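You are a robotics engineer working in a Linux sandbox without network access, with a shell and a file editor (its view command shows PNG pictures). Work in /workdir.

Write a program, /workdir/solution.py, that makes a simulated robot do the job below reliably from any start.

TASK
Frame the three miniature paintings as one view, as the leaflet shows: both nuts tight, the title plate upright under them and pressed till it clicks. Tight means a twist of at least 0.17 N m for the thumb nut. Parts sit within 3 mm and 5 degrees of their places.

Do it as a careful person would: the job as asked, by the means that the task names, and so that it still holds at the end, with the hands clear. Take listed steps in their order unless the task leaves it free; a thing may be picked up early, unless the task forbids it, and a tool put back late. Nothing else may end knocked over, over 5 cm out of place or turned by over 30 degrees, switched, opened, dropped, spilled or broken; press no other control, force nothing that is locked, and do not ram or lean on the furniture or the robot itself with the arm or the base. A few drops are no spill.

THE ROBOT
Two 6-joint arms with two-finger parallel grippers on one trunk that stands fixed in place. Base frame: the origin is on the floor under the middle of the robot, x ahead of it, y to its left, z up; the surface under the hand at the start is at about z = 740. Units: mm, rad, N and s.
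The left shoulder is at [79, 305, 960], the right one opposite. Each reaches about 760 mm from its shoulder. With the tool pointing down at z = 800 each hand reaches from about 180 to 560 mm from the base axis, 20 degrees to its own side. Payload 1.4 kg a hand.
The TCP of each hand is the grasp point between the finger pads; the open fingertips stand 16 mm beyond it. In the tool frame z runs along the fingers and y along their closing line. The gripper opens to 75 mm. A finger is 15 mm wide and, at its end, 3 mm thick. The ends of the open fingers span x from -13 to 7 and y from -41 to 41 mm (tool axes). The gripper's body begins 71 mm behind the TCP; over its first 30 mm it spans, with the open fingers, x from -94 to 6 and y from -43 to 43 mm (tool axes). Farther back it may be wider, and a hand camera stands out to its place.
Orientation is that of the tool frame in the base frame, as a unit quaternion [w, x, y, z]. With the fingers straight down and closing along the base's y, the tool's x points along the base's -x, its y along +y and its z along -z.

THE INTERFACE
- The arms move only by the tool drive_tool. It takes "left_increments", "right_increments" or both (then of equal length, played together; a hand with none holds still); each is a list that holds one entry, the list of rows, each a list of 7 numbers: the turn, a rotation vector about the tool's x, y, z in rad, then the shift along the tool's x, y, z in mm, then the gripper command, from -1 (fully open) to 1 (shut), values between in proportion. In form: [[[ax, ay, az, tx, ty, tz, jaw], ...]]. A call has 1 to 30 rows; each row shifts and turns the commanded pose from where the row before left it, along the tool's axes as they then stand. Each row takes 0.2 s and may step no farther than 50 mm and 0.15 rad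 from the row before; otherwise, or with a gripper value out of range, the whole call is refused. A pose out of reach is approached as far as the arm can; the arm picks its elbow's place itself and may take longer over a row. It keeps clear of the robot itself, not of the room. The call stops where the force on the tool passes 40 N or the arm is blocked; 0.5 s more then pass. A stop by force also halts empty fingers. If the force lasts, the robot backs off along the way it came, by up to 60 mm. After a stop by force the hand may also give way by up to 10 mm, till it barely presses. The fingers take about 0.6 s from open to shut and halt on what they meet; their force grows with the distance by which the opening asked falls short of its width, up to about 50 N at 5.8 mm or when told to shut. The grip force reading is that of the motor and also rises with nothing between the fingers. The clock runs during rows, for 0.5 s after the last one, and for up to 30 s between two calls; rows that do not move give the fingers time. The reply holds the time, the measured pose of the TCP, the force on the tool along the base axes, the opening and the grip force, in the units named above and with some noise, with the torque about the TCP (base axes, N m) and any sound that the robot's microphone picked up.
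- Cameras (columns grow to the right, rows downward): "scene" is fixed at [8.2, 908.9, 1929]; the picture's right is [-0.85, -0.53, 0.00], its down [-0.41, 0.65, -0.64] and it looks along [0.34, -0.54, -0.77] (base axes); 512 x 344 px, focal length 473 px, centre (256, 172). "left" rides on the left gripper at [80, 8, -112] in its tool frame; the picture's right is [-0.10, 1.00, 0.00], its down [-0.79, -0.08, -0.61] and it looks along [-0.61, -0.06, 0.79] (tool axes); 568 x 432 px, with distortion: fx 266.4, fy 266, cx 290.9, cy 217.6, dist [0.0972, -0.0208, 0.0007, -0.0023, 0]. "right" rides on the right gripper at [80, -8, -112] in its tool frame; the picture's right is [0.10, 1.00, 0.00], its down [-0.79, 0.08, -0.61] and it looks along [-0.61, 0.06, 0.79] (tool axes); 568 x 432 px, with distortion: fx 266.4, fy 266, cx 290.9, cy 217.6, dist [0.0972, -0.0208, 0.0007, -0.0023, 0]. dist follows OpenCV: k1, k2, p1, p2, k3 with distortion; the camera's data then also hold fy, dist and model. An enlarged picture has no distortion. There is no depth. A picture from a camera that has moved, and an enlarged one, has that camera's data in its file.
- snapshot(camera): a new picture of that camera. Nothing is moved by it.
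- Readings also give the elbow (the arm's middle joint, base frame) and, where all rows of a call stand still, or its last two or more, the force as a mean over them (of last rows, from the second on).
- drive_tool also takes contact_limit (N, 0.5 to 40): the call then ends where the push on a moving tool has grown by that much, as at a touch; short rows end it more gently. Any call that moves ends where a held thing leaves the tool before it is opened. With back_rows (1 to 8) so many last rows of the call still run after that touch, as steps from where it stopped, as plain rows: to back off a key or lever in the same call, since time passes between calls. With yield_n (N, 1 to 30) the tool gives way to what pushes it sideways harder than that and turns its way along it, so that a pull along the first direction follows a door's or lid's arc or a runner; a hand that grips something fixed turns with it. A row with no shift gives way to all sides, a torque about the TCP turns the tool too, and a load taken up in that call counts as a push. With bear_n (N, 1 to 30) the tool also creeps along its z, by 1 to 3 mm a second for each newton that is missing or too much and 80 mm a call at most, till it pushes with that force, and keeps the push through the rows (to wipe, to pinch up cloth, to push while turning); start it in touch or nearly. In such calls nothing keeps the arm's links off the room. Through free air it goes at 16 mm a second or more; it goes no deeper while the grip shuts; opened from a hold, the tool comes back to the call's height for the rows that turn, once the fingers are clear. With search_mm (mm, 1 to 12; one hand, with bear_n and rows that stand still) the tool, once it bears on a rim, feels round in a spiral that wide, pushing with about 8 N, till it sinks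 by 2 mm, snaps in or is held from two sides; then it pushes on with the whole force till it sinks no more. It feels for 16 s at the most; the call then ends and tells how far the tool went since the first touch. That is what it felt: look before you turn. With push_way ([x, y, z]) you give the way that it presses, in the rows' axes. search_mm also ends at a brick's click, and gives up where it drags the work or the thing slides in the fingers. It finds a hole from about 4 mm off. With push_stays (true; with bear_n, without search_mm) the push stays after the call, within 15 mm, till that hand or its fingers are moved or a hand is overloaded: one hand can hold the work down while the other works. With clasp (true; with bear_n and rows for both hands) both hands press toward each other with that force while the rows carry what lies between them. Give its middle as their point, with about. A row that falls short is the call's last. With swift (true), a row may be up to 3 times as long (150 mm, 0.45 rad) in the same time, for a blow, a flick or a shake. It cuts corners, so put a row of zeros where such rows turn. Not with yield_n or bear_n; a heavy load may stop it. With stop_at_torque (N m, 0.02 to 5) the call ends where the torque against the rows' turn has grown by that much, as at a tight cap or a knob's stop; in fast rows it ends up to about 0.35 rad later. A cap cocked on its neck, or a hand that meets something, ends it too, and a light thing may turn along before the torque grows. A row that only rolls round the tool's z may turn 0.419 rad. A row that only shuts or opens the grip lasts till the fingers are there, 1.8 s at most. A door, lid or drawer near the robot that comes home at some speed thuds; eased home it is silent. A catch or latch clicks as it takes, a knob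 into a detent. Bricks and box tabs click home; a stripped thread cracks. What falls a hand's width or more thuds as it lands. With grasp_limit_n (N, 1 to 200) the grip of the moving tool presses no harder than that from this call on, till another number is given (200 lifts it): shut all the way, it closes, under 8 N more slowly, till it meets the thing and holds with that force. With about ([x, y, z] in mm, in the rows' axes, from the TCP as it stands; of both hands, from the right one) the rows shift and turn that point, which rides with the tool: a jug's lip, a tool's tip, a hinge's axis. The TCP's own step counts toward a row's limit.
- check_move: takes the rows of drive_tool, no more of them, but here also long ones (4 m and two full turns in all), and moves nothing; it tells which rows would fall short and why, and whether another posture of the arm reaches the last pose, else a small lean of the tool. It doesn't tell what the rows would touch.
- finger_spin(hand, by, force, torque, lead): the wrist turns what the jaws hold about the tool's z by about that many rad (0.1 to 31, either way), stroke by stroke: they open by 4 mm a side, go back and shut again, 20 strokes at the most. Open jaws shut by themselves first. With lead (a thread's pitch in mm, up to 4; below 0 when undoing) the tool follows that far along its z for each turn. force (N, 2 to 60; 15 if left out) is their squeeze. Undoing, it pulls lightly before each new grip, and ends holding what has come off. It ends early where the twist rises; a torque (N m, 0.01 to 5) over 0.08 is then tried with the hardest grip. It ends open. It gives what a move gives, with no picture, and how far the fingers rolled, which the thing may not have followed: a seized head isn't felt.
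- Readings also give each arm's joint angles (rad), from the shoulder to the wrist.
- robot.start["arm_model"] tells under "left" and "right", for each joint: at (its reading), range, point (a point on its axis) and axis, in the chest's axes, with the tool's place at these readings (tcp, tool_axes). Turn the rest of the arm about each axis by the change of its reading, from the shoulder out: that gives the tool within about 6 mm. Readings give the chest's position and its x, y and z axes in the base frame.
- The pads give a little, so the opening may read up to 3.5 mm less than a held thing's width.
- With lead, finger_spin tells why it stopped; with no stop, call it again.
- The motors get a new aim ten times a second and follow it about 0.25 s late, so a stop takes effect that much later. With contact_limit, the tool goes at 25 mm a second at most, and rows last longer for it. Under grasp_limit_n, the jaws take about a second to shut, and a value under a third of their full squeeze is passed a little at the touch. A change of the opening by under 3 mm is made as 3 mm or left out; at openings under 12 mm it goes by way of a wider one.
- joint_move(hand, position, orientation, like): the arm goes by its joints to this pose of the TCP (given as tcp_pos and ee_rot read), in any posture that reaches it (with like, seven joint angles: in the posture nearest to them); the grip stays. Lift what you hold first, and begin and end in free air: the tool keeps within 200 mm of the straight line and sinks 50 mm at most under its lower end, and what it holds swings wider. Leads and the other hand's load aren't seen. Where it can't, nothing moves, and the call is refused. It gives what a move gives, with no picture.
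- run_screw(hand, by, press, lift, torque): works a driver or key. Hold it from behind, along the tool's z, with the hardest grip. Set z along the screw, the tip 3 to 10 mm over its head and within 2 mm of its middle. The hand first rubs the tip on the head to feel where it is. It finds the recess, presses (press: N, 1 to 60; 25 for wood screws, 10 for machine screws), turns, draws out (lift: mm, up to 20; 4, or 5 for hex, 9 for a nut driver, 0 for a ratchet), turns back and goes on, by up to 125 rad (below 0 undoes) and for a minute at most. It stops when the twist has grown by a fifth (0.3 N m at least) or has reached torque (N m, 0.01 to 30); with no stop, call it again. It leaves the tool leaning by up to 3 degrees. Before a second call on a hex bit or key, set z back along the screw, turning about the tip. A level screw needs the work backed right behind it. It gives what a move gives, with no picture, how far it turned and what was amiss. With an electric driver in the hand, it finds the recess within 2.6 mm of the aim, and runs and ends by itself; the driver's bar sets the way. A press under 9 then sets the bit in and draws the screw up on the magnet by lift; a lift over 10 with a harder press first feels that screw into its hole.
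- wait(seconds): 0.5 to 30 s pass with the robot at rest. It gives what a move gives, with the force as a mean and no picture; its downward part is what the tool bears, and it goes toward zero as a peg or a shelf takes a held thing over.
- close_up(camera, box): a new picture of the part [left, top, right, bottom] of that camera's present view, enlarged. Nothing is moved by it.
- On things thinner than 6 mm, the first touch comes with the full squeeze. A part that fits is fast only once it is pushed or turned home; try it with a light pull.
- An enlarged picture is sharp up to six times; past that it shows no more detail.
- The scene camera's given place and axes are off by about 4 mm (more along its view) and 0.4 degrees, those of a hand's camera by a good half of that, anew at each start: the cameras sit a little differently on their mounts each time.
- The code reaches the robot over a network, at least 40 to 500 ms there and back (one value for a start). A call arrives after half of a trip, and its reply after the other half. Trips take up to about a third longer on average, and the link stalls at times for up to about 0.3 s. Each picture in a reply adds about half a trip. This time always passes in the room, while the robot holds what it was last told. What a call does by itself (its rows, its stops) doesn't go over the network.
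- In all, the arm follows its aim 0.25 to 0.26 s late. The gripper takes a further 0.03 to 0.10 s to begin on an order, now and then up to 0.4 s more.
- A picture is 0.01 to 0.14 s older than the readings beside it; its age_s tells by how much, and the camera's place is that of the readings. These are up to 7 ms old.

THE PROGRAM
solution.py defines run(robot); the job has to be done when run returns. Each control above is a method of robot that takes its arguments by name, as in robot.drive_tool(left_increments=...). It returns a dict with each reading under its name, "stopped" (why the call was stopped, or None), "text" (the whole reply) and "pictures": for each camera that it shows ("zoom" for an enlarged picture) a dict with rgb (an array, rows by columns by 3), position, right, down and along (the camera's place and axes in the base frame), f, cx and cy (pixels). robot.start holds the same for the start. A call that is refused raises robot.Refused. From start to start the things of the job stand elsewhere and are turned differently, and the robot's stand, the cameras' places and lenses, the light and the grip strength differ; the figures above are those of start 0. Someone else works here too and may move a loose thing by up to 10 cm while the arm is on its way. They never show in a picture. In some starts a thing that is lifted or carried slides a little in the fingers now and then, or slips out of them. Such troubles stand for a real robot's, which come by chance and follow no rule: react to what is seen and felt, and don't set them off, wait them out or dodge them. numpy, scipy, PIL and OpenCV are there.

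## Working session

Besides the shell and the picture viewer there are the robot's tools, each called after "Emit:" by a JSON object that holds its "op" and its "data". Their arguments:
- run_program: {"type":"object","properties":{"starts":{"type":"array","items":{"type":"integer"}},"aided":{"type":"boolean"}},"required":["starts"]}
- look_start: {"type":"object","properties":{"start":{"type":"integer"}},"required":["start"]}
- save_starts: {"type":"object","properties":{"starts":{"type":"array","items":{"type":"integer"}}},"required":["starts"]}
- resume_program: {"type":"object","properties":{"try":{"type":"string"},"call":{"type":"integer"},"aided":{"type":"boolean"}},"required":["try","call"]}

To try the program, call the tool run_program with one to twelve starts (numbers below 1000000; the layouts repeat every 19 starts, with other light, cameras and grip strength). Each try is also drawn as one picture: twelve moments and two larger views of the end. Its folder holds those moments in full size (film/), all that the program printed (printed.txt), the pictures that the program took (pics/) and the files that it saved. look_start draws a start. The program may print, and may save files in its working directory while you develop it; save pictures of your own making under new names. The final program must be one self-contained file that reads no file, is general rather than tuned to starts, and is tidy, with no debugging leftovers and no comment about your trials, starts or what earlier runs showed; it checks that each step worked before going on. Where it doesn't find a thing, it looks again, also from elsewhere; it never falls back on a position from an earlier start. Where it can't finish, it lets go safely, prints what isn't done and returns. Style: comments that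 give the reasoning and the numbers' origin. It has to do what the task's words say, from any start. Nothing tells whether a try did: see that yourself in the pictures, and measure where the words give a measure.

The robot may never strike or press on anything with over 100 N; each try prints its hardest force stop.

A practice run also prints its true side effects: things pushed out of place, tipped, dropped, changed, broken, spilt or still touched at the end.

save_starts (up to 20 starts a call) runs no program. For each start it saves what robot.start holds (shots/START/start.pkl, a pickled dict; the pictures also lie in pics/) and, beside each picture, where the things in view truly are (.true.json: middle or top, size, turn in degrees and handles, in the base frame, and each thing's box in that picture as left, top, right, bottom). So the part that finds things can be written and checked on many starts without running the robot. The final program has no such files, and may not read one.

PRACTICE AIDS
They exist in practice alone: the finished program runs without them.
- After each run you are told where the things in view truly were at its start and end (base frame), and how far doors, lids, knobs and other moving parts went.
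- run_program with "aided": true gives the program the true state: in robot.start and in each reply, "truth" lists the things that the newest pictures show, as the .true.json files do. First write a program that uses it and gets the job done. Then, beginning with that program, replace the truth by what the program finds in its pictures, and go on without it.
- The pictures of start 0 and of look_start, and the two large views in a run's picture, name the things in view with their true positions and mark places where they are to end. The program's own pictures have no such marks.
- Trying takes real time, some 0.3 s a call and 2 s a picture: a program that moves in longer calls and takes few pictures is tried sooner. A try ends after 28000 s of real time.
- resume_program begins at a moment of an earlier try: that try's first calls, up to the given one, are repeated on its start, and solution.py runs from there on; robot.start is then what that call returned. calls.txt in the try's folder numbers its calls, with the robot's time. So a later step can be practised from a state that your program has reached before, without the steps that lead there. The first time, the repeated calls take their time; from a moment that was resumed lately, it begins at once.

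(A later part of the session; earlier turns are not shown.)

```bash
cd /workdir; cat src/h_plan.py
```

```text
# ---------------------------------------------------------------------------------------------
# Planning: where to grip, with which arm, and where to set a thing down in between.

def hand_points(opening):
    """Points on the hand, in the tool's frame, and the distance that each is to keep."""
    table, points = np.array(FINGER[::-1], float), []
    for z in 16, 9, 2, -6, -18, -31, -45, -64:
        back, front, inner, outer = (np.interp(z, table[:, 0], table[:, k]) for k in range(1, 5))
        points += [(x, side * (opening / 2 + y), z, 1 + (16 - z) / 16) for x in np.linspace(back, front, 3 + (z < 0))
                   for y in (inner, outer)[z > -10:] for side in (-1, 1)]
    points += [(x, y, z, 8) for x in (-94, -60, -26, 7) for y in (-43, 0, 43) for z in (-70, -101)]
    points += [(x, y, z, 12) for x, z in ((64, -124), (97, -99), (111, -117), (78, -143)) for y in (-29, 0, 29)]  # the camera
    points += [(40, 0, -125, 26), (-44, 0, -135, 46), (-44, 0, -190, 46)]  # its bracket and the wrist
    return np.array(points)[:, :3], np.array(points)[:, 3]


def skin(shape):
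    """Points on a shape's lower and upper edges, no more than 12 mm apart."""
    low, high = shape.low, shape.high
    x, y, z = grid(np.linspace(low[0], high[0], int((high[0] - low[0]) / 12) + 2),
                   np.linspace(low[1], high[1], int((high[1] - low[1]) / 12) + 2), (low[2], high[2]))
    return np.stack([x, y, z], -1)


def clearance(points, keep, bodies, table=True):
    """For each set of points (sets, n, 3): the least of their distances from anything, less `keep`.
    It is exact up to 40 mm."""
    keep = np.broadcast_to(keep, points.shape[:-1])
    gaps = np.minimum(points[..., 2] - keep if table else np.full(keep.shape, 40.0), 40)
    for shape, T in bodies:
        corners = apply(T, shape.corners)
        reach = (keep + 40)[..., None]
        near = ((points > corners.min(0) - reach) & (points < corners.max(0) + reach)).all(-1)
        for middle, half in shape.blocks if near.any() else ():
            out = abs(apply(inv(T @ middle), points[near])) - half
            gaps[near] = np.minimum(gaps[near], length(np.maximum(out, 0)) + np.minimum(out.max(-1), 0) - keep[near])
    return gaps.min(-1)


def hand_clearance(tools, opening, bodies, table=True):
    points, keep = hand_points(opening)
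    return clearance(apply(tools, points), keep, bodies, table)


def strain(arm, tools):
    """A cost that grows as tool poses, and those 25 mm above them, come near the arm's limits."""
    room = np.minimum(arm.room(tools), arm.room(shift(z=25) @ tools))
    return np.where(room > 4, 3 * np.exp(-np.maximum(room - 4, 0) / 10), np.inf)


def ease(arm, tools, opening, bodies):
    """The cost of coming down on each of these tool poses, infinite where that cannot be done.
    The arm is soft, so a fingertip may come down on something in the last 3 mm."""
    cost = strain(arm, tools)
    can = np.isfinite(cost)
    if can.any():
        gap = np.min([hand_clearance(shift(z=z) @ tools[can], opening, bodies) for z in (3, 20)], axis=0)
        cost[can] += np.where(gap > 0, 0.5 * np.exp(-np.maximum(gap, 0) / 2), np.inf)
    return cost


def grasps(thing, final):
    """Tool poses in a thing's frame, closing along its y, and what each costs. Lean is about the
    closing line, camera down if above 0; cant is about the thing's x, and gives a shallower bite.
    A final grasp is one fit for the assembly."""
    grip = thing.grip
    spots = grip.final_spots if final else grip.spots
    spin, x, lean, cant = grid(np.arange(grip.spins) * 2 * np.pi / grip.spins, spots, np.arange(-40, 56, 5) * DEG,
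                               np.unique(np.linspace(-1, 1, 7) * grip.cant) * DEG)
    G = turn(2, spin + grip.across) @ shift(x) @ turn(0, cant) @ turn(1, -lean) @ DOWN @ inv(PAD)
    tips = [(x, side * (grip.open / 2 + FINGER[0][4]), 16) for x in FINGER[0][1:3] for side in (-1, 1)]
    # At the greatest cant the lower fingertip is pressed on the table, along which it then closes.
    G[:, 2, 3] += grip.floor - (grip.floor + 1.8) * abs(cant) / max(grip.cant * DEG, 1e-9) - apply(G, tips)[..., 2].min(-1)
    bite = thing.shape.high[2] - apply(G, [(1, side * grip.width / 2, 16) for side in (-1, 1)])[..., 2].max(-1)
    cost = (lean / 0.7) ** 2 + abs(cant) * grip.width / 2 + ((x - spots[0]) / 70) ** 2
    good = bite > grip.bite
    return G[good], cost[good] * (1.0 if final else 0.6)


def fallen_grasps(thing):
    """The like for a thing that lies anyhow: they close along whichever of its axes is about level."""
    grip = thing.grip
    spin, over, x, lean = grid(np.arange(grip.spins) * 2 * np.pi / grip.spins, (0, np.pi / 2)[:1 + (grip.cant > 20)], grip.spots,
                               np.arange(-40, 51, 5) * DEG)
    frames = shift(*thing.shape.centre) @ shift(x) @ turn(0, over) @ turn(2, spin + grip.across)
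    up = (thing.pose @ frames)[:, 2, :3]
    frames = frames @ turn(1, np.arctan2(up[:, 0], up[:, 2]))
    G = turn(1, -lean) @ DOWN @ inv(PAD)
    # The pads go to its middle, or as low as the table lets them. On a rail they stay 2 mm higher,
    # so that its edge comes down first when it is tipped.
    under = apply(inv(frames), thing.shape.points)[..., 2].min(1)
    G[:, 2, 3] += np.maximum(under - 0.5 - apply(G, [(x, 0, 16) for x in FINGER[0][1:3]])[..., 2].min(1), 2 * thing.slim)
    cost = 0.6 * (lean / 0.7) ** 2 + (x / 70) ** 2 + 3 * abs(up[:, 1])
    level = abs(up[:, 1]) < 0.75
    return (frames @ G)[level], cost[level]


def squared(thing, G):
    """Grasps once the squeeze has rolled the thing flat against the pads, about the top edge that
    the higher finger meets."""
    cant = np.arcsin(G[..., 2, 1].clip(-1, 1)) * np.sign(G[..., 1, 1])
    cant *= (abs(cant) > 1e-6) & (abs(cant) < (thing.grip.cant + 1) * DEG)
    edge = shift(0, np.sign(cant) * thing.grip.width / 2, thing.shape.high[2])
    G = edge @ turn(0, -cant) @ inv(edge) @ G
    G[..., 1, 3] *= cant == 0
    return G


def tipped(thing, G, angles):
    """Poses on the table, at the origin, of a thing held by a grasp and tipped by these angles."""
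    axis = np.eye(3)[0] if thing.slim else unit(G[:3, 1] * [1, 1, 0])
    poses = twist(np.multiply.outer(angles, np.r_[0, 0, 0, axis]))
    poses[..., 2, 3] = -apply(poses, thing.shape.points)[..., 2].min(-1)
    return poses


def laying(thing, G, wanted):
    """The cost and the pose of setting a thing down as near to a wanted tilt as the hand can get to the table.
    From 35 degrees off, a rail or a nut falls the rest of the way; from farther off it takes another move."""
    off = np.arange(-180, 180, 3) * DEG
    poses = tipped(thing, G, wanted + off)
    cost = np.where(hand_clearance(shift(z=3) @ poses @ G, thing.grip.width + 4, ()) > 0.3, 4 * off ** 2, np.inf)
    return cost.min(), poses[cost.argmin()]


def strokes(arm, nut, bodies):
    """For each lean of the hand, the longest clockwise stroke that an arm can give a nut on its stud:
    the cost, the grasp, the nut's pose at the stroke's start, and the angle."""
    G, cost = grasps(nut, True)
    plain = G[:, 1, 1] > 0.9999
    step = 6 * DEG
    poses = nut.goal @ shift(z=THREAD / 2) @ turn(2, -step * np.arange(120))
    found = []
    for grasp, lean_cost in zip(G[plain], cost[plain]):
        tools = poses @ grasp
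        free = np.isfinite(ease(arm, tools, nut.grip.open, bodies)) & (arm.room(tools) > 10)
        run, longest, end = 0, 0, 0
        for k in range(len(free)):
            run = (run + 1) * free[k]
            longest, end = max((longest, end), (run, k))
        if longest > 8:
            span = (longest - 1) * step
            found.append((4 / span + lean_cost, grasp, poses[end - longest + 1], span))
    return sorted(found, key=lambda v: v[0])


def endings(arm, thing, held, bodies):
    """For each way of holding a thing: the cost of putting it in, and the pose in which it is put.
    A hand that closes along the line of its reach gets out farther by tipping the thing."""
    grip = thing.grip
    share = np.linspace(-1, 1, 9) if grip.roll else np.zeros(1)
    roll, foot = share * grip.roll * DEG, shift(z=2 + 10 * (grip is PLATE_GRIP))
    rolled = shift(z=abs(np.sin(roll)) * grip.width / 2) @ foot @ turn(0, roll) @ inv(foot)
    goals = (thing.goal @ thing.alike[:, None] @ rolled).reshape(-1, 4, 4)
    # Strain counts twice here: the camera may yet find the place 5 mm farther out.
    cost = np.array([ease(arm, goal @ held, grip.open, bodies) + strain(arm, goal @ held) for goal in goals])
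    cost += np.tile(abs(share) + 5 * share ** 2, len(thing.alike))[:, None]
    return cost.min(0), goals[cost.argmin(0)]


def final_grasps(arm, thing, bodies):
    """The ways for an arm to put a thing in: arrays of costs, grasps and the thing's poses."""
    if thing.shape is NUT:  # it has to be given its first turn before it is let go
        spins = turn(2, np.arange(thing.grip.spins) * 2 * np.pi / thing.grip.spins)
        found = [(np.full(len(spins), cost), spins @ grasp, start @ shift(z=THREAD / 2) @ inv(spins))
                 for cost, grasp, start, _ in strokes(arm, thing, bodies)]
        return [np.concatenate(v) for v in zip(*found)] or [np.zeros(0), np.zeros((0, 4, 4)), np.zeros((0, 4, 4))]
    G, cost = grasps(thing, True)
    putting, goals = endings(arm, thing, squared(thing, G), bodies)
    return cost + putting, G, goals


# An arm takes a thing by a grasp, at the cost `taking`, and sets it down at a pose.
Move = namedtuple('Move', 'cost taking arm grasp to final', defaults=(np.inf, np.inf, None, None, None, False))


def plan(arms, thing, bodies, holder=None):
    """The next move for a thing: straight into the frame, or to a spot on the table from which
    an arm can take it there more easily. It has no arm if the thing cannot be gripped.
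    A thing that an arm holds already is given such a spot."""
    best, first, last = Move(), [], []
    fallen = thing.grip is END_GRIP or tilt(thing.pose) > 0.4

    def taking(arm, G):
        return ease(arm, thing.pose @ G, thing.grip.open, bodies + [(thing.shape, thing.pose)]) + thing.grudge(arm, thing.pose @ G)

    for arm in arms:
        putting, G, goals = final_grasps(arm, thing, bodies)
        can = np.isfinite(putting)
        if can.any():
            putting, G, goals = putting[can] + thing.grudge(arm, goals[can] @ G[can]), G[can], goals[can]
            unlike = min(thing.grip.spins, len(G) // 16 + 1)  # many grasps differ only in the way round
            last += [(putting[k], arm, G[k]) for k in np.argsort(putting)[::unlike][:16]]
            total = putting + taking(arm, G)
            k = total.argmin()
            if not holder and total[k] < best.cost:
                best = Move(total[k], total[k] - putting[k], arm, G[k], goals[k], True)
        if not holder and thing.grip is not PLATE_GRIP:  # the plate goes straight from its rest to its place
            G, cost = fallen_grasps(thing) if fallen else grasps(thing, False)
            cost += taking(arm, G)
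            first += [(cost[k], arm, G[k]) for k in np.argsort(cost)[np.s_[:] if fallen else np.s_[:120:4]] if np.isfinite(cost[k])]
    first = [(0, holder, holder.load[1])] if holder else first
    for wanted in np.unique(np.array([-1, 1]) * thing.grip.lays[0] * DEG):
        downs = [(cost, arm, G, *laying(thing, squared(thing, G), wanted)) for cost, arm, G in first]
        ups = [(cost, arm, tipped(thing, G, wanted) @ G) for cost, arm, G in last]
        ups = [up for up in ups if hand_clearance(shift(z=3) @ up[2], thing.grip.open, ()) > 0]
        best = stage(thing, [(cost + more, arm, G, lay) for cost, arm, G, more, lay in downs], ups, bodies, best)
    return best


def stage(thing, first, last, bodies, best):
    """The move to the spot that suits one of the first grasps and one of the last, if that beats `best`.
    Both are lists of costs, arms and grasps; each of the first comes with the pose in which it sets the thing down."""
    first = sorted(first, key=lambda v: v[0])[:40]
    downs = [(cost, arm, lay @ squared(thing, G)) for cost, arm, G, lay in first]
    last = sorted(last, key=lambda v: v[0])[:24] or [(cost + 10, arm, G) for cost, arm, G in downs]
    detour = 2.5
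    if not first or best.cost < first[0][0] + last[0][0] + detour + 0.5:
        return best
    x, y, angle = grid(np.arange(-480, 481, 30), np.arange(-290, 60, 25), np.arange(0, 2 * np.pi, np.pi / 9))
    spots = shift(x, y) @ turn(2, angle)
    gap = clearance(apply(spots, skin(thing.shape)), 0, bodies, table=False)
    spots, cost = spots[gap > 14], detour + np.exp((14 - gap[gap > 14]) / 10)
    cost += length(spots[:, :3, 3] - thing.pose[:3, 3]) / 2000
    legs = downs, last
    costs = [np.array([c + strain(arm, spots @ G) + thing.grudge(arm, spots @ G) for c, arm, G in options]) for options in legs]
    cost += costs[0].min(0) + costs[1].min(0)
    order = np.argsort(cost)
    order = order[cost[order] < best.cost][:3000]
    for some in np.split(order, range(300, len(order), 300)) if len(order) else ():
        for options, table in zip(legs, costs):
            tools = spots[some] @ np.array([G for _, _, G in options])[table[:, some].argmin(0)]
            cost[some[hand_clearance(shift(z=3) @ tools, thing.grip.open + 6, bodies, table=False) < 0.3]] = np.inf
        k = some[cost[some].argmin()]
        if np.isfinite(cost[k]):
            *taking, lay = first[costs[0][:, k].argmin()]
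            return Move(cost[k], *taking, spots[k] @ lay)
    return best


def hooks(thing, side, bearing):
    """Tool poses, in a thing's frame, with the shut fingertips just over its edge at this side
    (an angle) and the hand leaning toward `bearing`; and what each costs."""
    top = thing.shape.high[2]
    across = abs(np.sin(side)) > 0.5 or thing.shape is NUT
    half, spots = (thing.shape.high[1], thing.grip.spots) if across else (thing.shape.high[0], (0,))
    x, over, aside, lean, roll = grid(spots, (11, 8, 5), np.array([0, -20, 20]) * DEG, np.arange(20, 71, 5) * DEG,
                                      np.array([0, -40, 40, -60, 60, -75, 75, -90, 90, -105, 105]) * DEG)
    R = turn(2, bearing - side + aside) @ turn(1, -lean) @ turn(2, roll) @ DOWN
    edges = np.array([[(row[k], sign * row[4], row[0]) for k in (1, 2) for sign in (-1, 1)] for row in FINGER[:2]])
    points = apply(R, np.linspace(*edges, 15).reshape(-1, 3))
    points -= np.take_along_axis(points, points[..., 2:].argmin(1)[:, None], 1)  # from the lowest corner on
    resting = np.where(points[..., 0] + over[:, None] < 0, top - points[..., 2], 3).max(1)
    R = shift(*-apply(R, edges[0].mean(0)).T) @ R
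    corners = apply(R, edges[0])
    corner = np.take_along_axis(corners, corners[..., 2:].argmin(1)[:, None], 1)[:, 0]
    tools = turn(2, side) @ shift(half + over - corner[:, 0], x - corner[:, 1] / 2, resting - corner[:, 2]) @ R
    depth = top - resting
    cost = 6 / np.maximum(depth, 0.1) + (x / 60) ** 2 + (11 - over) / 6 + abs(aside)
    return tools[depth > 1], cost[depth > 1]


def plan_drag(arms, thing, bodies):
    """For a thing too far off to grip: how to hook it and where to draw it. The fingers' backs
    are no grippier than the table, so pressing on its top would not do."""
    best = Move()
    G, grasp_cost = grasps(thing, False)
    G, grasp_cost = G[grasp_cost < 1.5], grasp_cost[grasp_cost < 1.5]
    at_first = clearance(apply(thing.pose[None], skin(thing.shape)), 0, bodies, False)[0]
    for arm in arms:
        foot = apply(inv(thing.pose), arm.base[:3, 3])
        bearing = np.arctan2(-foot[1], -foot[0])
        sides = bearing + np.array([0, -0.6, 0.6]) if thing.shape is NUT else np.arange(4) * np.pi / 2
        for side in sides[np.cos(sides - bearing) > 0.3]:
            tools, cost = hooks(thing, side, bearing)
            cost += ease(arm, thing.pose @ tools, 0, bodies + [(thing.shape, shift(z=-8) @ thing.pose)])
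            if not np.isfinite(cost).any():
                continue
            # The plate's rest goes along, and may not end over 5 cm out of place.
            off, far = grid(np.arange(-30, 31, 15) * DEG, np.arange(30, 45 if thing.grip is PLATE_GRIP else 170, 12))
            way = heading(thing.pose) + side + off
            ends = shift(-far * np.cos(way), -far * np.sin(way)) @ thing.pose
            gap = np.minimum.accumulate(clearance(apply(ends, skin(thing.shape)), 0, bodies, False).reshape(5, -1), 1).ravel()
            then = np.array([min((grasp_cost + strain(a, end @ G)).min() for a in arms) for end in ends])
            then = np.minimum(then, length(ends[:, :2, 3] - arm.base[:2, 3]) / 40) + far / 100 + 2 * abs(off) + 2 * np.exp(-gap / 8)
            then[gap < min(at_first - 1, 5)] = np.inf
            for total, i, k in sorted((cost[i] + then[k], i, k) for i in np.argsort(cost)[:12] for k in np.argsort(then)[:12]):
                if total >= best.cost:
                    break
                sweep = shift(*(np.linspace(0.1, 1, 10)[:, None] * (ends[k] - thing.pose)[:3, 3]).T) @ thing.pose @ tools[i]
                if np.isfinite(strain(arm, sweep)).all() and hand_clearance(sweep, 0, bodies).min() > 0:
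                    best = Move(total, total, arm, tools[i], ends[k])
    return best


def detours(arm, tools):
    """Paths of joint readings along some tool poses. They rise, and draw in toward the arm's foot where
    they are farthest out; low ones come first, as a load may slip out. Last come ways round by chance."""
    tools = tools[[0] * 6 + list(range(len(tools))) + [-1] * 6]
    share = np.minimum(np.minimum(np.arange(len(tools)), np.arange(len(tools))[::-1]) / 6, 1)[:, None]
    inward = (arm.base[:3, 3] - tools[:, :3, 3]) * [1, 1, 0]
    out = length(inward)[:, None]

    def bent(lift, pull):
        away = lift * UP + np.maximum(pull + out - out.max(), 0) * unit(inward)
        return arm.joints(arm.within_reach(shift(*(share * away).T) @ tools))

    for lift, pull in sorted(itertools.product((0, 20, 45, 80, 130), (0, 40, 90, 150, 220)), key=lambda v: 2.5 * v[0] + v[1]):
        yield bent(lift, pull)
    random = np.random.default_rng(len(arm.sightings))
    for _ in range(300):
        path = bent(*random.uniform(0, (130, 150)))
        stops = np.linspace(path[6], path[-7], 4)
        stops[1:3] = np.clip(stops[1:3] + random.normal(0, 0.3, (2, 6)), JOINT_LOW + 0.1, JOINT_HIGH - 0.1)
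        yield np.vstack([path[:6], np.linspace(stops[:-1], stops[1:], 14, axis=1).reshape(-1, 6), path[-6:]])


def route(arm, goal, bodies):
    """Joint readings that lead to a tool pose clear of everything, with a level load kept level; or None."""
    q = np.array([arm.q, arm.joints(goal)])
    frames = arm.tool_at(np.linspace(*q, int(abs(q[1] - q[0]).max() / 0.06) + 3))
    points, keep = hand_points(max(arm.opening, arm.jaw))
    grasp = np.eye(4)
    if arm.load:
        thing, grasp = arm.load
        extra = apply(inv(grasp), skin(thing.shape))
        points, keep = np.vstack([points, extra]), np.r_[keep, np.full(len(extra), 2.0)]
        frames = frames @ inv(grasp)
        if tilt(frames[[0, -1]]).max() < 0.6:
            frames[1:-1, :3, :3] = turn(2, heading(frames[1:-1]))[:, :3, :3]
    frames[:, 2, 3] = np.linspace(frames[0, 2, 3], frames[-1, 2, 3], len(frames))
    best, best_path = -6, None
    for number, path in enumerate(detours(arm, frames @ grasp)):
        if best >= 0 or (number > 25 and best > -3):
            break
        path[[0, -1]] = q
        places = apply(arm.tool_at(path), points)
        gap = clearance(places, keep, bodies)
        # The hand is to keep 12 mm clear, but may be as near as it has to be at both ends.
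        way = np.r_[0, np.cumsum(length(np.diff(places, axis=0)).max(1))]
        spare = (gap - np.minimum(np.minimum(gap[0] + way / 8, gap[-1] + (way[-1] - way) / 8) - 2, 12)).min()
        if spare > best and abs(np.diff(path, axis=0)).max() < 0.6:
            best, best_path = spare, path
    say('route', number, '%.1f' % best)  #dev
    return best_path


def vantage(arm, points, bodies, rolls=(0, -45, 45, -90, 90), unlike=()):
    """The tool pose from which the arm's camera sees these points best, and at a good angle to
    some other views; or None."""
    middle = points.mean(0)
    out = middle - arm.base[:3, 3]
    lean, roll, row, far = grid(np.arange(-20, 51, 10) * DEG, np.array(rolls) * DEG, (-0.45, -0.25, 0), (150, 190, 240, 300, 380))
    R = turn(2, np.arctan2(out[1], out[0])) @ turn(1, -lean) @ turn(2, roll) @ DOWN
    seen = apply(R @ arm.camera_in_tool() @ shift(0, row * far, far), (0, 0, 0))
    tools = shift(*(middle - seen).T) @ R
    cameras = tools @ arm.camera_in_tool()
    ray = cameras[:, None, :3, 3] - points
    shown = arm.lens.shows(arm.lens.pixels(apply(inv(cameras), points)))
    worth = (shown * np.sqrt(np.maximum(ray[..., 2], 0)) / length(ray)).mean(1) * shown.mean(1) ** 2
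    for view in unlike:
        worth *= np.minimum(length(np.cross(unit(ray.mean(1)), unit(view.pose[:3, 3] - middle))), 0.8) ** 2
    worth *= (arm.room(tools) > 10) & (hand_clearance(tools, 75, bodies) > 20)
    return tools[worth.argmax()] if worth.max() > 0 else None
```

```bash
cd /workdir; cat src/j_job.py
```

```text
# ---------------------------------------------------------------------------------------------
# The job.

CARRY = STUD_TOP + 14  # the height of a load's underside on its way: over the studs, and no more
IN_HAND = np.array([3, 3, 0.8, 0.02, 0.03, 0.12])  # how far a load may be off in the pads' plane, across it, and in turn
# The twist to be read on a tight nut: 0.17 N m is asked, friction reads as 0.1, and the reading scatters by 0.06.
TIGHT = 0.4


class Job(Bench):

    # ----- moving a thing over the table

    def approach(self, arm, thing, grasp, opening):
        """Hovers over a thing and takes its pose anew. False if it does not lie as was thought."""
        lowest = apply(thing.pose @ grasp, hand_points(opening)[0])[:, 2].min()
        height = apply(thing.pose, thing.shape.corners)[:, 2].max() + 22 - lowest
        thing.failures.append((arm, thing.pose @ grasp))  # until the hand has got there
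        self.travel(arm, arm.within_reach(shift(z=height) @ thing.pose @ grasp), opening)
        fit, view = self.look(arm, thing, 9)
        fresh, thing.just_found = thing.just_found, False
        if fit.score > 0.2 or not fresh:  # else this is a poor place to look from
            thing.failures.pop()
        # Not all of a long rail is in view, so one that has been moved at all may have been moved far.
        moved = thing.grip is LONG_GRIP and length(((fit.pose - thing.pose) @ grasp @ PAD)[:2, 3]) > 5
        if fit.score <= (0.2 if fresh else 0.3) or (moved and not fresh):
            self.seek(thing, thing.pose[:3, 3])
            return False
        inverted = uprightness([view], thing, fit.pose) < -0.1
        thing.pose = fit.pose @ HALF_TURN if inverted else fit.pose
        return not inverted

    def drag(self, thing, move):
        arm, way = move.arm, (move.to - thing.pose)[:3, 3]
        say('DRAG', thing.name, arm.name, '%.1f' % move.cost, way)  #dev
        if not self.approach(arm, thing, move.grasp, 0):
            return
        hook = thing.pose @ move.grasp
        arm.arrive(shift(z=14) @ hook, (2, 4), tries=3)
        # The arm gives 6 mm to the newton out there. A shallow hook needs 3 N to hold, a deep one less.
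        depth = apply(thing.pose, thing.shape.high)[2] - apply(hook, hand_points(0)[0])[:, 2].min()
        hook = shift(z=-np.clip(26 - 1.5 * depth, 10, 22)) @ hook
        arm.glide(hook, shift(*(way + 8 * unit(way))) @ hook, speed=8)
        arm.glide(shift(z=70) @ arm.target, speed=25)
        self.seek(thing, thing.pose[:3, 3] + way)

    @staticmethod
    def holds(arm):
        """The pads give, so the opening reads up to 3.5 mm less than the width; a rail on its side is 2 mm narrower."""
        return arm.load is not None and arm.jaw < 1 and -6 < arm.opening - arm.load[0].grip.width < 4

    def check_hold(self, arm):
        if not self.holds(arm):
            raise Setback('the %s slipped out' % arm.load[0].name)

    def pick(self, thing, move):
        """Takes a thing up. False if it does not lie as was thought."""
        arm = move.arm
        if not self.approach(arm, thing, move.grasp, thing.grip.open):
            return False
        pose = shift(z=-0.7 * min(thing.misses, 3)) @ thing.pose @ move.grasp
        square = squared(thing, move.grasp)
        arm.arrive(shift(*thing.shape.high[2] * way_up(thing.pose @ square)) @ pose, (1.8, 2), tries=3)
        arm.glide(pose, speed=6)
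        aside, up = arm.miss(pose, [PAD[:3, 3]])
        height = 1.0 if thing.grip in PLATE_GRIPS else 1.6  # the plate is but 4 mm thick
        if abs(up[0]) > height or aside > 3:
            arm.arrive(pose, (2.5, height))
        arm.grip(0, grasp_limit_n=200)
        # The fingers centre the thing and square it; along and up, it sits as the hand came to rest.
        off = apply(inv(thing.pose) @ arm.pose @ PAD, (0, 0, 0)) - apply(move.grasp @ PAD, (0, 0, 0))
        slanted = shift(*(off - square[:3, 1] * (off @ square[:3, 1]))) @ move.grasp
        arm.taken = squared(thing, slanted), slanted
        arm.load = thing, arm.taken[0]
        say('gripped', thing.name, arm.opening, off)  #dev
        if not self.holds(arm):
            arm.load = None
            thing.misses += 1
            thing.failures.append((arm, pose))
            if thing.misses % 2 == 0:  # it may not lie as it seems; the plate may have been knocked off its rest
                if thing.shape is PLATE_ON_REST and thing.misses > 2:
                    thing.shape, self.rest = PLATE, thing.pose
                thing.pose, thing.last_seen = None, thing.pose[:3, 3]
            raise Setback('the fingers missed the %s' % thing.name)
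        thing.misses = 0
        if thing.shape is PLATE_ON_REST:
            thing.shape, self.rest = PLATE, thing.pose
        under = apply(thing.pose, thing.shape.points)[:, 2].min()
        arm.glide(shift(z=25) @ pose, arm.within_reach(shift(z=max(CARRY - under, 30)) @ pose), speed=20)
        self.check_hold(arm)
        self.inspect(arm)
        return True

    def carry(self, arm, pose):
        thing, grasp = arm.load
        thing.failures.append((arm, pose @ grasp))  # until the hand has got there
        self.travel(arm, arm.within_reach(pose @ grasp))
        thing.failures.pop()
        self.check_hold(arm)

    def release(self, arm, rise):
        thing, grasp = arm.load
        thing.pose, arm.load = arm.pose @ inv(grasp), None
        if abs(arm.pose[2, 1]) > 0.5:  # the hand lies on its side, and draws its lower finger out from under the thing
            arm.grip(arm.opening + 8)
            arm.glide(shift(*30 * way_up(arm.pose)) @ arm.pose, speed=5)
        else:
            arm.grip(thing.grip.open)
        arm.glide(shift(z=20) @ arm.pose, arm.within_reach(shift(z=rise) @ arm.pose), speed=15)

    def set_down(self, arm, pose):
        """Sets the load on the table. One that is left to fall over has to be looked at anew."""
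        thing, grasp = arm.load
        self.carry(arm, shift(z=45) @ pose)
        arm.arrive(shift(z=10) @ pose @ grasp, (3, 3), tries=2)
        arm.glide(shift(z=-4) @ pose @ grasp, speed=5)
        arm.relax()
        self.check_hold(arm)
        self.release(arm, 45)
        thing.last_seen = thing.pose[:3, 3]
        steady = abs(tilt(pose) - thing.grip.lays[0] * DEG) < DEG
        thing.pose = shift(z=pose[2, 3] - thing.pose[2, 3]) @ level_frame(thing.pose) @ inv(level_frame(pose)) @ pose if steady else None

    def set_aside(self, arm):
        """Lays the load on the table, where it can be looked at and taken anew."""
        thing, grasp = arm.load
        thing.pose = arm.pose @ inv(grasp)
        move = plan(self.arms, thing, self.obstacles(thing), arm)
        if move.arm is None:
            raise Setback('no room to lay the %s down' % thing.name)
        self.set_down(arm, move.to)
        thing.pose = None

    def bring(self, arm, goal):
        """Carries the load over its place. Returns the pose in which to put it in, as it lies in the fingers."""
        thing, grasp = arm.load
        if thing.shape is not NUT:
            cost, goals = endings(arm, thing, grasp[None], self.obstacles(thing))
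            goal = goals[0] if np.isfinite(cost[0]) else goal
        if arm.room(goal @ grasp) < 0 and thing.grip is not PLATE_GRIP:
            raise Setback('the %s lies badly in the fingers' % thing.name)
        sag = 25 if thing.grip is LONG_GRIP else 14  # the arm comes to rest low, and a long rail's far end lower still
        self.carry(arm, shift(z=max(thing.grip.entry + sag, CARRY - 12 - goal[2, 3])) @ goal)
        return goal

    def fetch(self, thing):
        """Gets a thing into a hand that can put it in, over its place. Returns the arm and the pose to put it in."""
        for arm in filter(self.holds, self.arms):  # left from a setback
            if thing.grip is PLATE_GRIP:  # it would topple if it were set down
                return arm, self.bring(arm, thing.goal)
            self.set_aside(arm)
        for _ in range(12):
            if thing.pose is None:
                self.seek(thing, thing.last_seen)
            thing.pose, bodies = levelled(thing.pose), self.obstacles(thing)
            move = plan(self.arms, thing, bodies)
            say('PLAN', thing.name, move.arm and (move.arm.name, move.final, '%.1f' % move.cost, pp(move.grasp), pp(move.to)))  #dev
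            # Drawing the plate near would take its rest along, so that is the last resort.
            awkward = move.taking > (1e9 if thing.grip is PLATE_GRIP else 3.5) and abs(thing.pose[2, 3]) + tilt(thing.pose) < 1e-6
            pull = plan_drag(self.arms, thing, bodies) if awkward else Move()
            if pull.cost < move.taking:
                self.drag(thing, pull)
            elif move.arm is None:
                around, thing.pose = thing.pose[:3, 3], None
                thing.last_seen = around
                raise Setback('the %s cannot be gripped where it lies' % thing.name)
            elif self.pick(thing, move):
                if move.final:
                    return move.arm, self.bring(move.arm, move.to)
                self.set_down(move.arm, move.to)
        raise Setback('the %s could not be brought within reach' % thing.name)

    # ----- seeing where the load is

    def sight(self, arm):
        """A picture whose camera is placed by the frame as far as it is built."""
        view, placed = arm.snapshot(), [t for t in self.things.values() if t.placed]
        if arm.load:
            arm.load[0].pose = arm.pose @ inv(arm.load[1])
        frame = Shape(BOARD.solids + [Solid(apply(t.pose, s.points), s.paint) for t in placed for s in t.shape.solids])
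        fits = [refine([view], frame, HERE, [2.5] * 3 + [0.01] * 3, self.bodies(*placed)[1:], arm.pose, reaches=reaches, gap=5)
                for reaches in ((9, 6, 4, 3), (4, 3))]
        # The arm's model is good to a few mm, so a fit that is far from it has taken one edge for another.
        moved = [length(((fit.pose - HERE) @ arm.pose)[:3, 3]) for fit in fits]
        fit, moved = max(zip(fits, moved), key=lambda v: v[0].support * np.exp(-(v[1] / 12) ** 2))
        show_fit(fit, 'board')  #dev
        say('board %.2f %d' % (fit.score, fit.support), pp(inv(arm.pose) @ fit.pose @ arm.pose), [int(f.support) for f in fits])  #dev
        if fit.score > 0.3 and fit.support > 25 and moved < 7:
            arm.learn(view, fit, arm.pose)
            view.pose = inv(fit.pose) @ view.pose
        view.tool = view.pose @ inv(arm.camera_in_tool())
        return view

    def inspect(self, arm):
        """Sees how the load lies in the fingers: as it was taken, or else as it has slid since."""
        thing, grasp = arm.load
        spots = apply(inv(grasp), skin(thing.shape))
        spots = spots[length(spots) < 100]
        view = arm.close_up(apply(arm.pose, np.vstack([spots + 6, spots - 6])))
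        tool, others, small = arm.pose, self.bodies(thing), thing.grip in SMALL
        pivot = tool @ PAD @ turn(0, np.pi / 2)
        # A small part shows too little to tell its tilt, but the pads have squared it.
        # Held by its ends, the plate shows only parallel edges, which tell even less.
        spin = 0.02 if thing.grip is END_GRIP else 0.3
        guesses = [(arm.taken[0], 4, IN_HAND * ([1, 1, 0.5, 0.3, 0.3, spin] if small else 1))]
        canted = abs(arm.taken[0] - arm.taken[1])[:3, :3].max() > 0.05
        guesses += [(arm.taken[1], 4, 3 * IN_HAND)] * int(canted) + [(grasp, 4, 3 * IN_HAND), (grasp, 14, 3 * IN_HAND)]
        fit, chosen = Fit(None), 0
        for k, (guess, slack, spread) in enumerate(guesses):
            other = fit_near(view, thing.shape, tool @ inv(guess), others, slack, spread, pivot)
            if other.support > (1.25 if small else 1.1) * fit.support:
                fit, chosen = other, k
            if fit.score > 0.7 and k >= canted:
                break
        show_fit(fit, 'held ' + thing.name)  #dev
        say('held %.2f %d' % (fit.score, fit.support), chosen, fit.pose is not None and pp(arm.taken[0] @ inv(tool) @ fit.pose))  #dev
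        if fit.score < 0.2:
            raise Setback('the %s was not seen in the fingers' % thing.name)
        if thing.grip in PLATE_GRIPS and chosen == 0 and tilt(fit.pose) < 0.4:  # its distance is better known than seen
            seen, known = (apply(T, 20 * UP) for T in (fit.pose, tool @ inv(arm.taken[0])))
            fit.pose = slid(fit.pose, view.pose[:3, 3], seen, (known - seen)[2])
        arm.load = thing, inv(fit.pose) @ tool

    def measure(self, arm, goal):
        """Returns the pose, as the arm reckons it, at which the tool would have the load at its goal."""
        self.check_hold(arm)
        self.inspect(arm)
        view = self.sight(arm)
        say('to goal', pp(inv(goal) @ view.tool @ inv(arm.load[1])))  #dev
        return arm.pose @ inv(view.tool) @ goal @ arm.load[1]

    def gauge(self, arm, goal):
        """Stands the plate on the rail, beside its holes. Its height is then known, and with that how deep
        it lies in the fingers; the camera looks aslant, so an error in that is one sideways, too."""
        plate = arm.load[0]
        stand = shift(7 * np.sign(arm.base[0, 3]), 0, plate.grip.entry) @ goal
        tool = self.measure(arm, stand)
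        arm.arrive(shift(z=6) @ tool, (2, 3), tries=2)
        arm.glide(shift(z=-3) @ tool, speed=3)
        arm.push(shift(z=arm.height(tool)) @ tool, 2)
        self.check_hold(arm)
        self.inspect(arm)
        view = self.sight(arm)
        seen = view.tool @ inv(arm.load[1])
        rise = np.clip((apply(stand, 10 * UP) - apply(seen, 10 * UP))[2], -4, 4)
        grasp = inv(slid(seen, view.pose[:3, 3], apply(seen, 20 * UP), rise)) @ view.tool
        arm.load, arm.taken = (plate, grasp), (grasp, grasp)
        below = 16 - apply(grasp, np.concatenate(finger_hulls(arm.opening)[:2]))[:, 2].min()
        say('gauge', '%.1f below %.1f' % (rise, below), pp(inv(stand) @ seen), truth_of('title'))  #dev
        arm.relax()
        if below > 3:  # the fingertips would meet the rail before the pins are half in
            self.release(arm, 40)
            raise Setback('the plate lay too deep in the fingers')
        arm.glide(shift(z=10) @ tool, speed=8)

    # ----- putting a thing in its place

    @staticmethod
    def guides(arm):
        """The points of the load that meet its guides, in the tool's frame."""
        return apply(inv(arm.load[1]), [(x, 0, 0) for x in arm.load[0].grip.guides])

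    def line_up(self, arm, goal):
        """Brings the load to just over what guides it. Returns the tool's pose for the seat."""
        grip = arm.load[0].grip
        over, near = shift(z=grip.entry + 3), 1.3 if grip is PAINTING_GRIP else 0.9
        for look in range(4):
            seat = self.measure(arm, goal)
            aside, up = arm.miss(over @ seat, self.guides(arm))
            if look and aside < near + 0.25 * look and abs(up).max() < 3:
                break
            arm.arrive(over @ seat, (near, 1.8), self.guides(arm), 3)
< truncated lines 273-287 >
...1f' % level, apply(arm.pose, PAD[:3, 3]) - apply(seat, PAD[:3, 3]), force(arm))  #dev
            if reached > level + 2:  # once on its guides it cannot stray, so it is swayed harder
                arm.push(shift(z=reached - 1) @ seat, 2.5, sway=4 if reached > entry - 4 else 8)
                reached = arm.height(seat)
                say('swayed', apply(arm.pose, PAD[:3, 3]) - apply(seat, PAD[:3, 3]), force(arm))  #dev
            if reached > before - 3:
                return reached
        arm.push(seat, 3)
        return arm.height(seat)

    def lower(self, arm, goal):
        """Lowers the load onto its guides and down to its seat."""
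        thing = arm.load[0]
        entry, each = thing.grip.entry, 3 if thing.grip in SMALL else 1
        # A long rail that is held tipped binds on its dowels; it slides home once it is let go.
        enough = entry - 7 if thing.grip is LONG_GRIP and tilt(goal) > 5 * DEG else min(entry / 2, 5)
        stale = True
        for attempt in range(4 * each):
            if stale or attempt % each == 0:
                if thing.grip in PLATE_GRIPS:
                    self.gauge(arm, goal)
                seat = self.line_up(arm, goal)
            # The place may have been seen wrong, so further tries are spread round it.
            aim = shift(*turn(2, GOLDEN_ANGLE * attempt)[:3, 0] * min(0.9 * attempt ** 0.5, 3)) @ seat
            if attempt:
                arm.arrive(shift(z=entry + 3) @ aim, (1, 1.8), self.guides(arm), 2)
            felt = self.sink(arm, aim)
            arm.relax()
            self.check_hold(arm)
            stale = felt < enough + 2
            say('felt %.1f' % felt, attempt, truth_on_board(thing))  #dev
            if stale:
                seen = self.measure(arm, goal)
                aside, ends = arm.miss(seen, self.guides(arm))
                say('heights %.1f' % arm.height(seen), ends, truth_on_board(thing))  #dev
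                # It may also have slid down beside its guides. A picture alone may be 3 mm off, and at times more.
                if (felt + arm.height(seen) + max(aside - 3, 0)) / 2 < enough and np.ptp(ends) < 15:
                    return
            arm.glide(shift(z=entry + 6) @ aim, speed=8)
        thing.failures.append((arm, seat))
        raise Setback('the %s would not go on' % thing.name)

    def seated(self, arm, thing, rise=0.0):
        """Looks whether a thing that was let go lies in its place: that must explain the pictures about as well
        as any pose near it. If not, it is given the pose that does, or none."""
        goal, grip, views = shift(z=rise) @ thing.goal, thing.grip, []
        ends = np.array([(x, 0, 0) for x in grip.guides], float)
        for look in range(2):
            thing.pose, thing.last_seen = goal, goal[:3, 3]
            views.append(self.sight(arm))
            others, spin = self.bodies(thing), 1 / max(grip.guides[-1], 30)
            flat = refine(views, thing.shape, goal, [1.5, 1.5, 0.3, 0.003, 0.003, spin], others, reaches=(8, 5, 3))
            loose = [4, 4, 8, 0.1, 0.1, 4 * spin]
            starts = [flat.pose, shift(z=grip.entry) @ goal, fit_near(views[-1], thing.shape, goal, others, 10, loose).pose]
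            starts += [goal @ shift(z=grip.entry / 2) @ turn(1, k * grip.entry * spin / 2) for k in (-1, 1)]
            free = max((refine(views, thing.shape, goal, loose, others, start=s, reaches=(8, 5, 3)) for s in starts),
                       key=lambda f: f.support)
            share = flat.support / max(free.support, 1e-9)
            off, free_off = (length(apply(fit.pose, ends) - apply(goal, ends)).max() for fit in (flat, free))
            show_fit(flat, 'seated ' + thing.name)  #dev
            say('SEATED', thing.name, '%.2f %d share %.2f off %.1f' % (flat.score, flat.support, share, off), pp(inv(goal) @ flat.pose), pp(inv(goal) @ free.pose), truth_on_board(thing))  #dev
            # One picture cannot tell a thing that is too high from one that is too near, and a long rail fills two.
            if look or (share > 0.9 and flat.score > 0.45 and off < grip.play - 0.6 and grip is not LONG_GRIP):
                break
            points = apply(goal, skin(thing.shape))
            far = length(points - arm.pose[:3, 3])
            pose = vantage(arm, points[far >= np.median(far)] if grip is LONG_GRIP else points, self.obstacles(), unlike=views)
            if pose is None:
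                break
            self.travel(arm, pose, 75)
        say('upright', uprightness(views, thing, flat.pose))  #dev
        if uprightness(views, thing, flat.pose) < -0.25:
            thing.pose = None
            return False
        if (share > 0.8 or free_off < 3.5) and flat.score > 0.25 and off < grip.play:
            return True
        thing.pose = shift(z=max(goal[2, 3] - free.pose[2, 3], 0)) @ free.pose if free.score > 0.3 else None
        return False

    def dropped_in(self, thing):
        """Looks whether a thing that was lost over its place lies there."""
        if thing.pose is not None or length((thing.last_seen - thing.goal[:3, 3])[:2]) > 30:
            return False
        arm, around = self.nearest_arm(thing.goal[:3, 3]), thing.last_seen
        pose = vantage(arm, apply(thing.goal, skin(thing.shape)), self.obstacles())
        if pose is not None:
            self.travel(arm, pose, 75)
            if self.seated(arm, thing):
                return True
        thing.pose, thing.last_seen = None, around
        return False

    def put_in(self, thing):
        if not self.dropped_in(thing):
            arm, goal = self.fetch(thing)
            self.lower(arm, goal)
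            self.release(arm, 40)
            if not self.seated(arm, thing):
                thing.pose = None
                raise Setback('the %s does not lie right' % thing.name)
        thing.placed = True

    # ----- the nuts

    @staticmethod
    def twist_on(arm):
        """The clockwise twist on the hand (N m): the mean of the reading and of the roll joint's wind-up."""
        wound = (arm.q - inverse(inv(arm.foot) @ arm.aim)[0])[5] * STIFFNESS[5]
        return (arm.reply[arm.name + '_moment'][2] + wound) / 2

    def tighten(self, arm, axis, grasp, angle, limit):
        """Turns on in steps of 3 degrees, each some 0.05 N m. Returns the greatest twist."""
        arm.grip(0, grasp_limit_n=200)
        twists = [0.0]
        for angle in np.arange(angle + 3 * DEG, limit, 3 * DEG)[:12]:
            arm.steer(axis @ turn(2, -angle) @ grasp)
            twists.append(self.twist_on(arm))
            if twists[-1] > TIGHT or (len(twists) > 4 and twists[-1] < TIGHT / 2):
                break
        say('tighten', np.array(twists), arm.opening)  #dev
        return max(twists)

    def stroke(self, arm, nut, axis, grasp, span):
        """Turns the nut in the fingers clockwise. True once it is tight."""
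        angles = np.linspace(0, span, int(span / 0.25) + 2)[1:]
        stopped = arm.steer(axis @ turn(2, -angles) @ grasp, swift=True, stop_at_torque=0.12)
        angle = wrap(-heading(inv(axis) @ arm.pose @ inv(grasp)) - span / 2) + span / 2
        say('stroke %.0f %.2f' % (angle / DEG, self.twist_on(arm)), arm.opening, stopped, nut_truth())  #dev
        if not 20 < arm.opening < 27:
            raise Setback('the fingers came off the %s' % nut.name)
        nut.turned += angle
        return (stopped or self.twist_on(arm) > TIGHT / 2) and self.tighten(arm, axis, grasp, angle, span + 4 * DEG) > TIGHT

    def run_down(self, arm, nut):
        """Screws a nut on its stud down, stroke by stroke, until it is tight."""
        _, grasp, start, span = strokes(arm, nut, self.obstacles(nut))[0]
        over, first = shift(z=22), start @ grasp
        for _ in range(int(2 * np.pi * (THREAD / PITCH + 4) / span) + 3):
            # The hand goes back above the nut: it wanders by 5 mm on the way, and could catch on the rail.
            arm.grip(nut.grip.open)
            angle = wrap(-heading(inv(start) @ arm.pose @ inv(grasp)) - span / 2) + span / 2
            back = over @ start @ turn(2, -np.linspace(angle, 0, int(abs(angle) / 0.33) + 2)) @ grasp
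            arm.steer(np.concatenate([back[:1], back, shift(z=np.array([22, 14, 8, 4, 0])) @ first]), swift=True)
            aside, up = arm.miss(first, [PAD[:3, 3]])
            say('back', apply(arm.pose, PAD[:3, 3]) - apply(first, PAD[:3, 3]))  #dev
            if aside > 2.5 or abs(up[0]) > 2.5:
                arm.arrive(first, (2, 2))
            arm.grip(0, grasp_limit_n=35)
            if self.stroke(arm, nut, shift(z=-2) @ start, grasp, span):
                return
        raise Setback('the %s does not get tight' % nut.name)

    def start_thread(self, nut):
        """Sets a nut on its stud and gives it a first turn before letting go. Returns the arm."""
        arm, goal = self.fetch(nut)
        self.lower(arm, goal)
        span = min(strokes(arm, nut, self.obstacles(nut)), key=lambda way: abs(way[1][2, 0] - arm.taken[0][2, 0]))[3]
        arm.grip(0, grasp_limit_n=35)
        nut.pose, nut.turned, arm.load = nut.goal, 0.0, None
        self.stroke(arm, nut, shift(z=-5) @ goal, inv(goal) @ arm.pose, span)
        return arm

    def return_to(self, nut):
        """Goes back to a nut that was set on its stud. Returns the arm.
        Lifting one that is on would lift the board, so it is taken anew only if it is seen elsewhere."""
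        arm = min(self.arms, key=lambda a: (strokes(a, nut, self.obstacles(nut)) + [[np.inf]])[0][0])
        _, grasp, start, _ = strokes(arm, nut, self.obstacles(nut))[0]
        over = arm.within_reach(shift(z=35) @ start @ grasp)
        self.travel(arm, over, nut.grip.open)
        if not self.seated(arm, nut, max(THREAD - PITCH * nut.turned / (2 * np.pi), 0)):
            if nut.pose is None:
                self.seek(nut, nut.last_seen)
            if length((nut.pose - nut.goal)[:2, 3]) > 8:
                nut.turned = None
                return self.start_thread(nut)
        nut.pose = nut.goal
        self.travel(arm, over, nut.grip.open)
        return arm

    def screw_on(self, nut):
        arm = self.start_thread(nut) if nut.turned is None else self.return_to(nut)
        self.run_down(arm, nut)
        say('turns', nut.turned / 2 / np.pi, nut_truth())  #dev
        arm.relax()
        arm.grip(nut.grip.open)
        arm.glide(shift(z=20) @ arm.pose, arm.within_reach(shift(z=40) @ arm.pose), speed=15)
        if not self.seated(arm, nut):
            raise Setback('the %s does not lie right' % nut.name)
        nut.placed = True

    # ----- the plate

    def press(self, plate):
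        """Presses the plate home with the shut fingertips, harder each time, till it is heard to snap."""
        plate.grip = PLATE_GRIP
        G, cost = grasps(plate, True)
        tips = np.array([(x, 0, 16) for x in FINGER[0][1:3]])
        ends = apply(G, tips)
        # A leaning hand touches with one corner of its tips; that goes on the plate's middle,
        # which stands 1.3 mm proud until it has snapped.
        share = np.clip(0.5 + (ends[:, 0, 2] - ends[:, 1, 2]) / 3, 0, 1)[:, None]
        points = tips[0] + share * (tips[1] - tips[0])
        tools = plate.goal @ shift(*(21.3 * UP - ends[:, 0] - share * (ends[:, 1] - ends[:, 0])).T) @ G
        costs = np.array([cost + ease(arm, tools, 0, self.obstacles(plate)) + plate.grudge(arm, tools) for arm in self.arms])
        side, k = np.unravel_index(costs.argmin(), costs.shape)
        arm, tool, point = self.arms[side], tools[k], points[k]
        plate.failures.append((arm, tool))  # a second try is made in another way
        self.travel(arm, arm.within_reach(shift(z=25) @ tool), 0)
        self.sight(arm)
        arm.arrive(shift(z=5) @ tool, (1.2, 2), [point])
        arm.glide(shift(z=-3) @ tool, speed=3)
        heard = False
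        for force_n in 5, 10, 14, 18, 22, 26, 30:
            aside, up = arm.miss(tool, [point])
            # If it stands this high under a light push, its pins are not in their holes.
            if aside > 5 or (force_n == 10 and up[0] > 2.5) or arm.push(shift(z=up[0]) @ tool, force_n, point):
                break
            say('press', force_n, apply(arm.pose, point) - apply(tool, point), force(arm), truth_of('title'))  #dev
            if heard:  # that was one more, in case only one pin had gone home
                break
            heard = arm.heard_snap
        arm.relax()
        arm.glide(shift(z=20) @ arm.pose, arm.within_reach(shift(z=45) @ arm.pose), speed=15)
        arm.grip(plate.grip.open + 20)
        return arm

    def fit_plate(self, plate):
        if not plate.placed:
            for arm in self.arms:
                arm.heard_snap = False
            self.put_in(plate)
        arm = self.press(plate)
        if not any(a.heard_snap for a in self.arms):
            plate.placed = self.seated(arm, plate)
            plate.pose = plate.goal if plate.placed else None
            raise Setback('the plate did not click in')

    # ----- the whole

    def recover(self):
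        """Takes the hands up from what they touch. A load that is still held stays in the fingers."""
        for arm in self.arms:
            if not arm.parked:
                arm.relax()
                if arm.load and not self.holds(arm):
                    (thing, grasp), arm.load = arm.load, None
                    thing.pose, thing.last_seen = None, (arm.pose @ inv(grasp))[:3, 3]
                if not arm.load:
                    arm.grip(min(arm.opening + 12, 75))
                arm.glide(arm.within_reach(shift(z=max(CARRY + 25 - arm.pose[2, 3], 5)) @ arm.pose))

    def persist(self, step, *things):
        """Does a step, with new tries after a setback. Returns what stood in its way at last, or None."""
        for _ in range(7):
            try:
                if self.trouble:
                    self.recover()
                self.trouble = None
                return step(*things)
            except Exception as setback:  # a refused call, or a fit that breaks down on an odd picture, is one too
                say('SETBACK', setback, '' if isinstance(setback, Setback) else __import__('traceback').format_exc())  #dev
                save_state(self, 'setback')  #dev
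                print('Setback: %s.' % setback)
                self.trouble = setback
                self.setbacks += 1
        return self.trouble

    def withdraw(self):
        """Lays down whatever is still held, and takes both hands away."""
        for arm in filter(self.holds, self.arms):
            self.set_aside(arm)
        for arm in self.arms:
            self.park(arm)

    def steps(self):
        """The leaflet's steps, in its order."""
        names = 'yellow painting', 'blue painting', 'green painting', 'plain rail', 'marked rail', 'left rail', 'right rail'
        return [(self.put_in, name) for name in names] + [(self.screw_on, 'left nut'), (self.screw_on, 'right nut'), (self.fit_plate, 'plate')]
```

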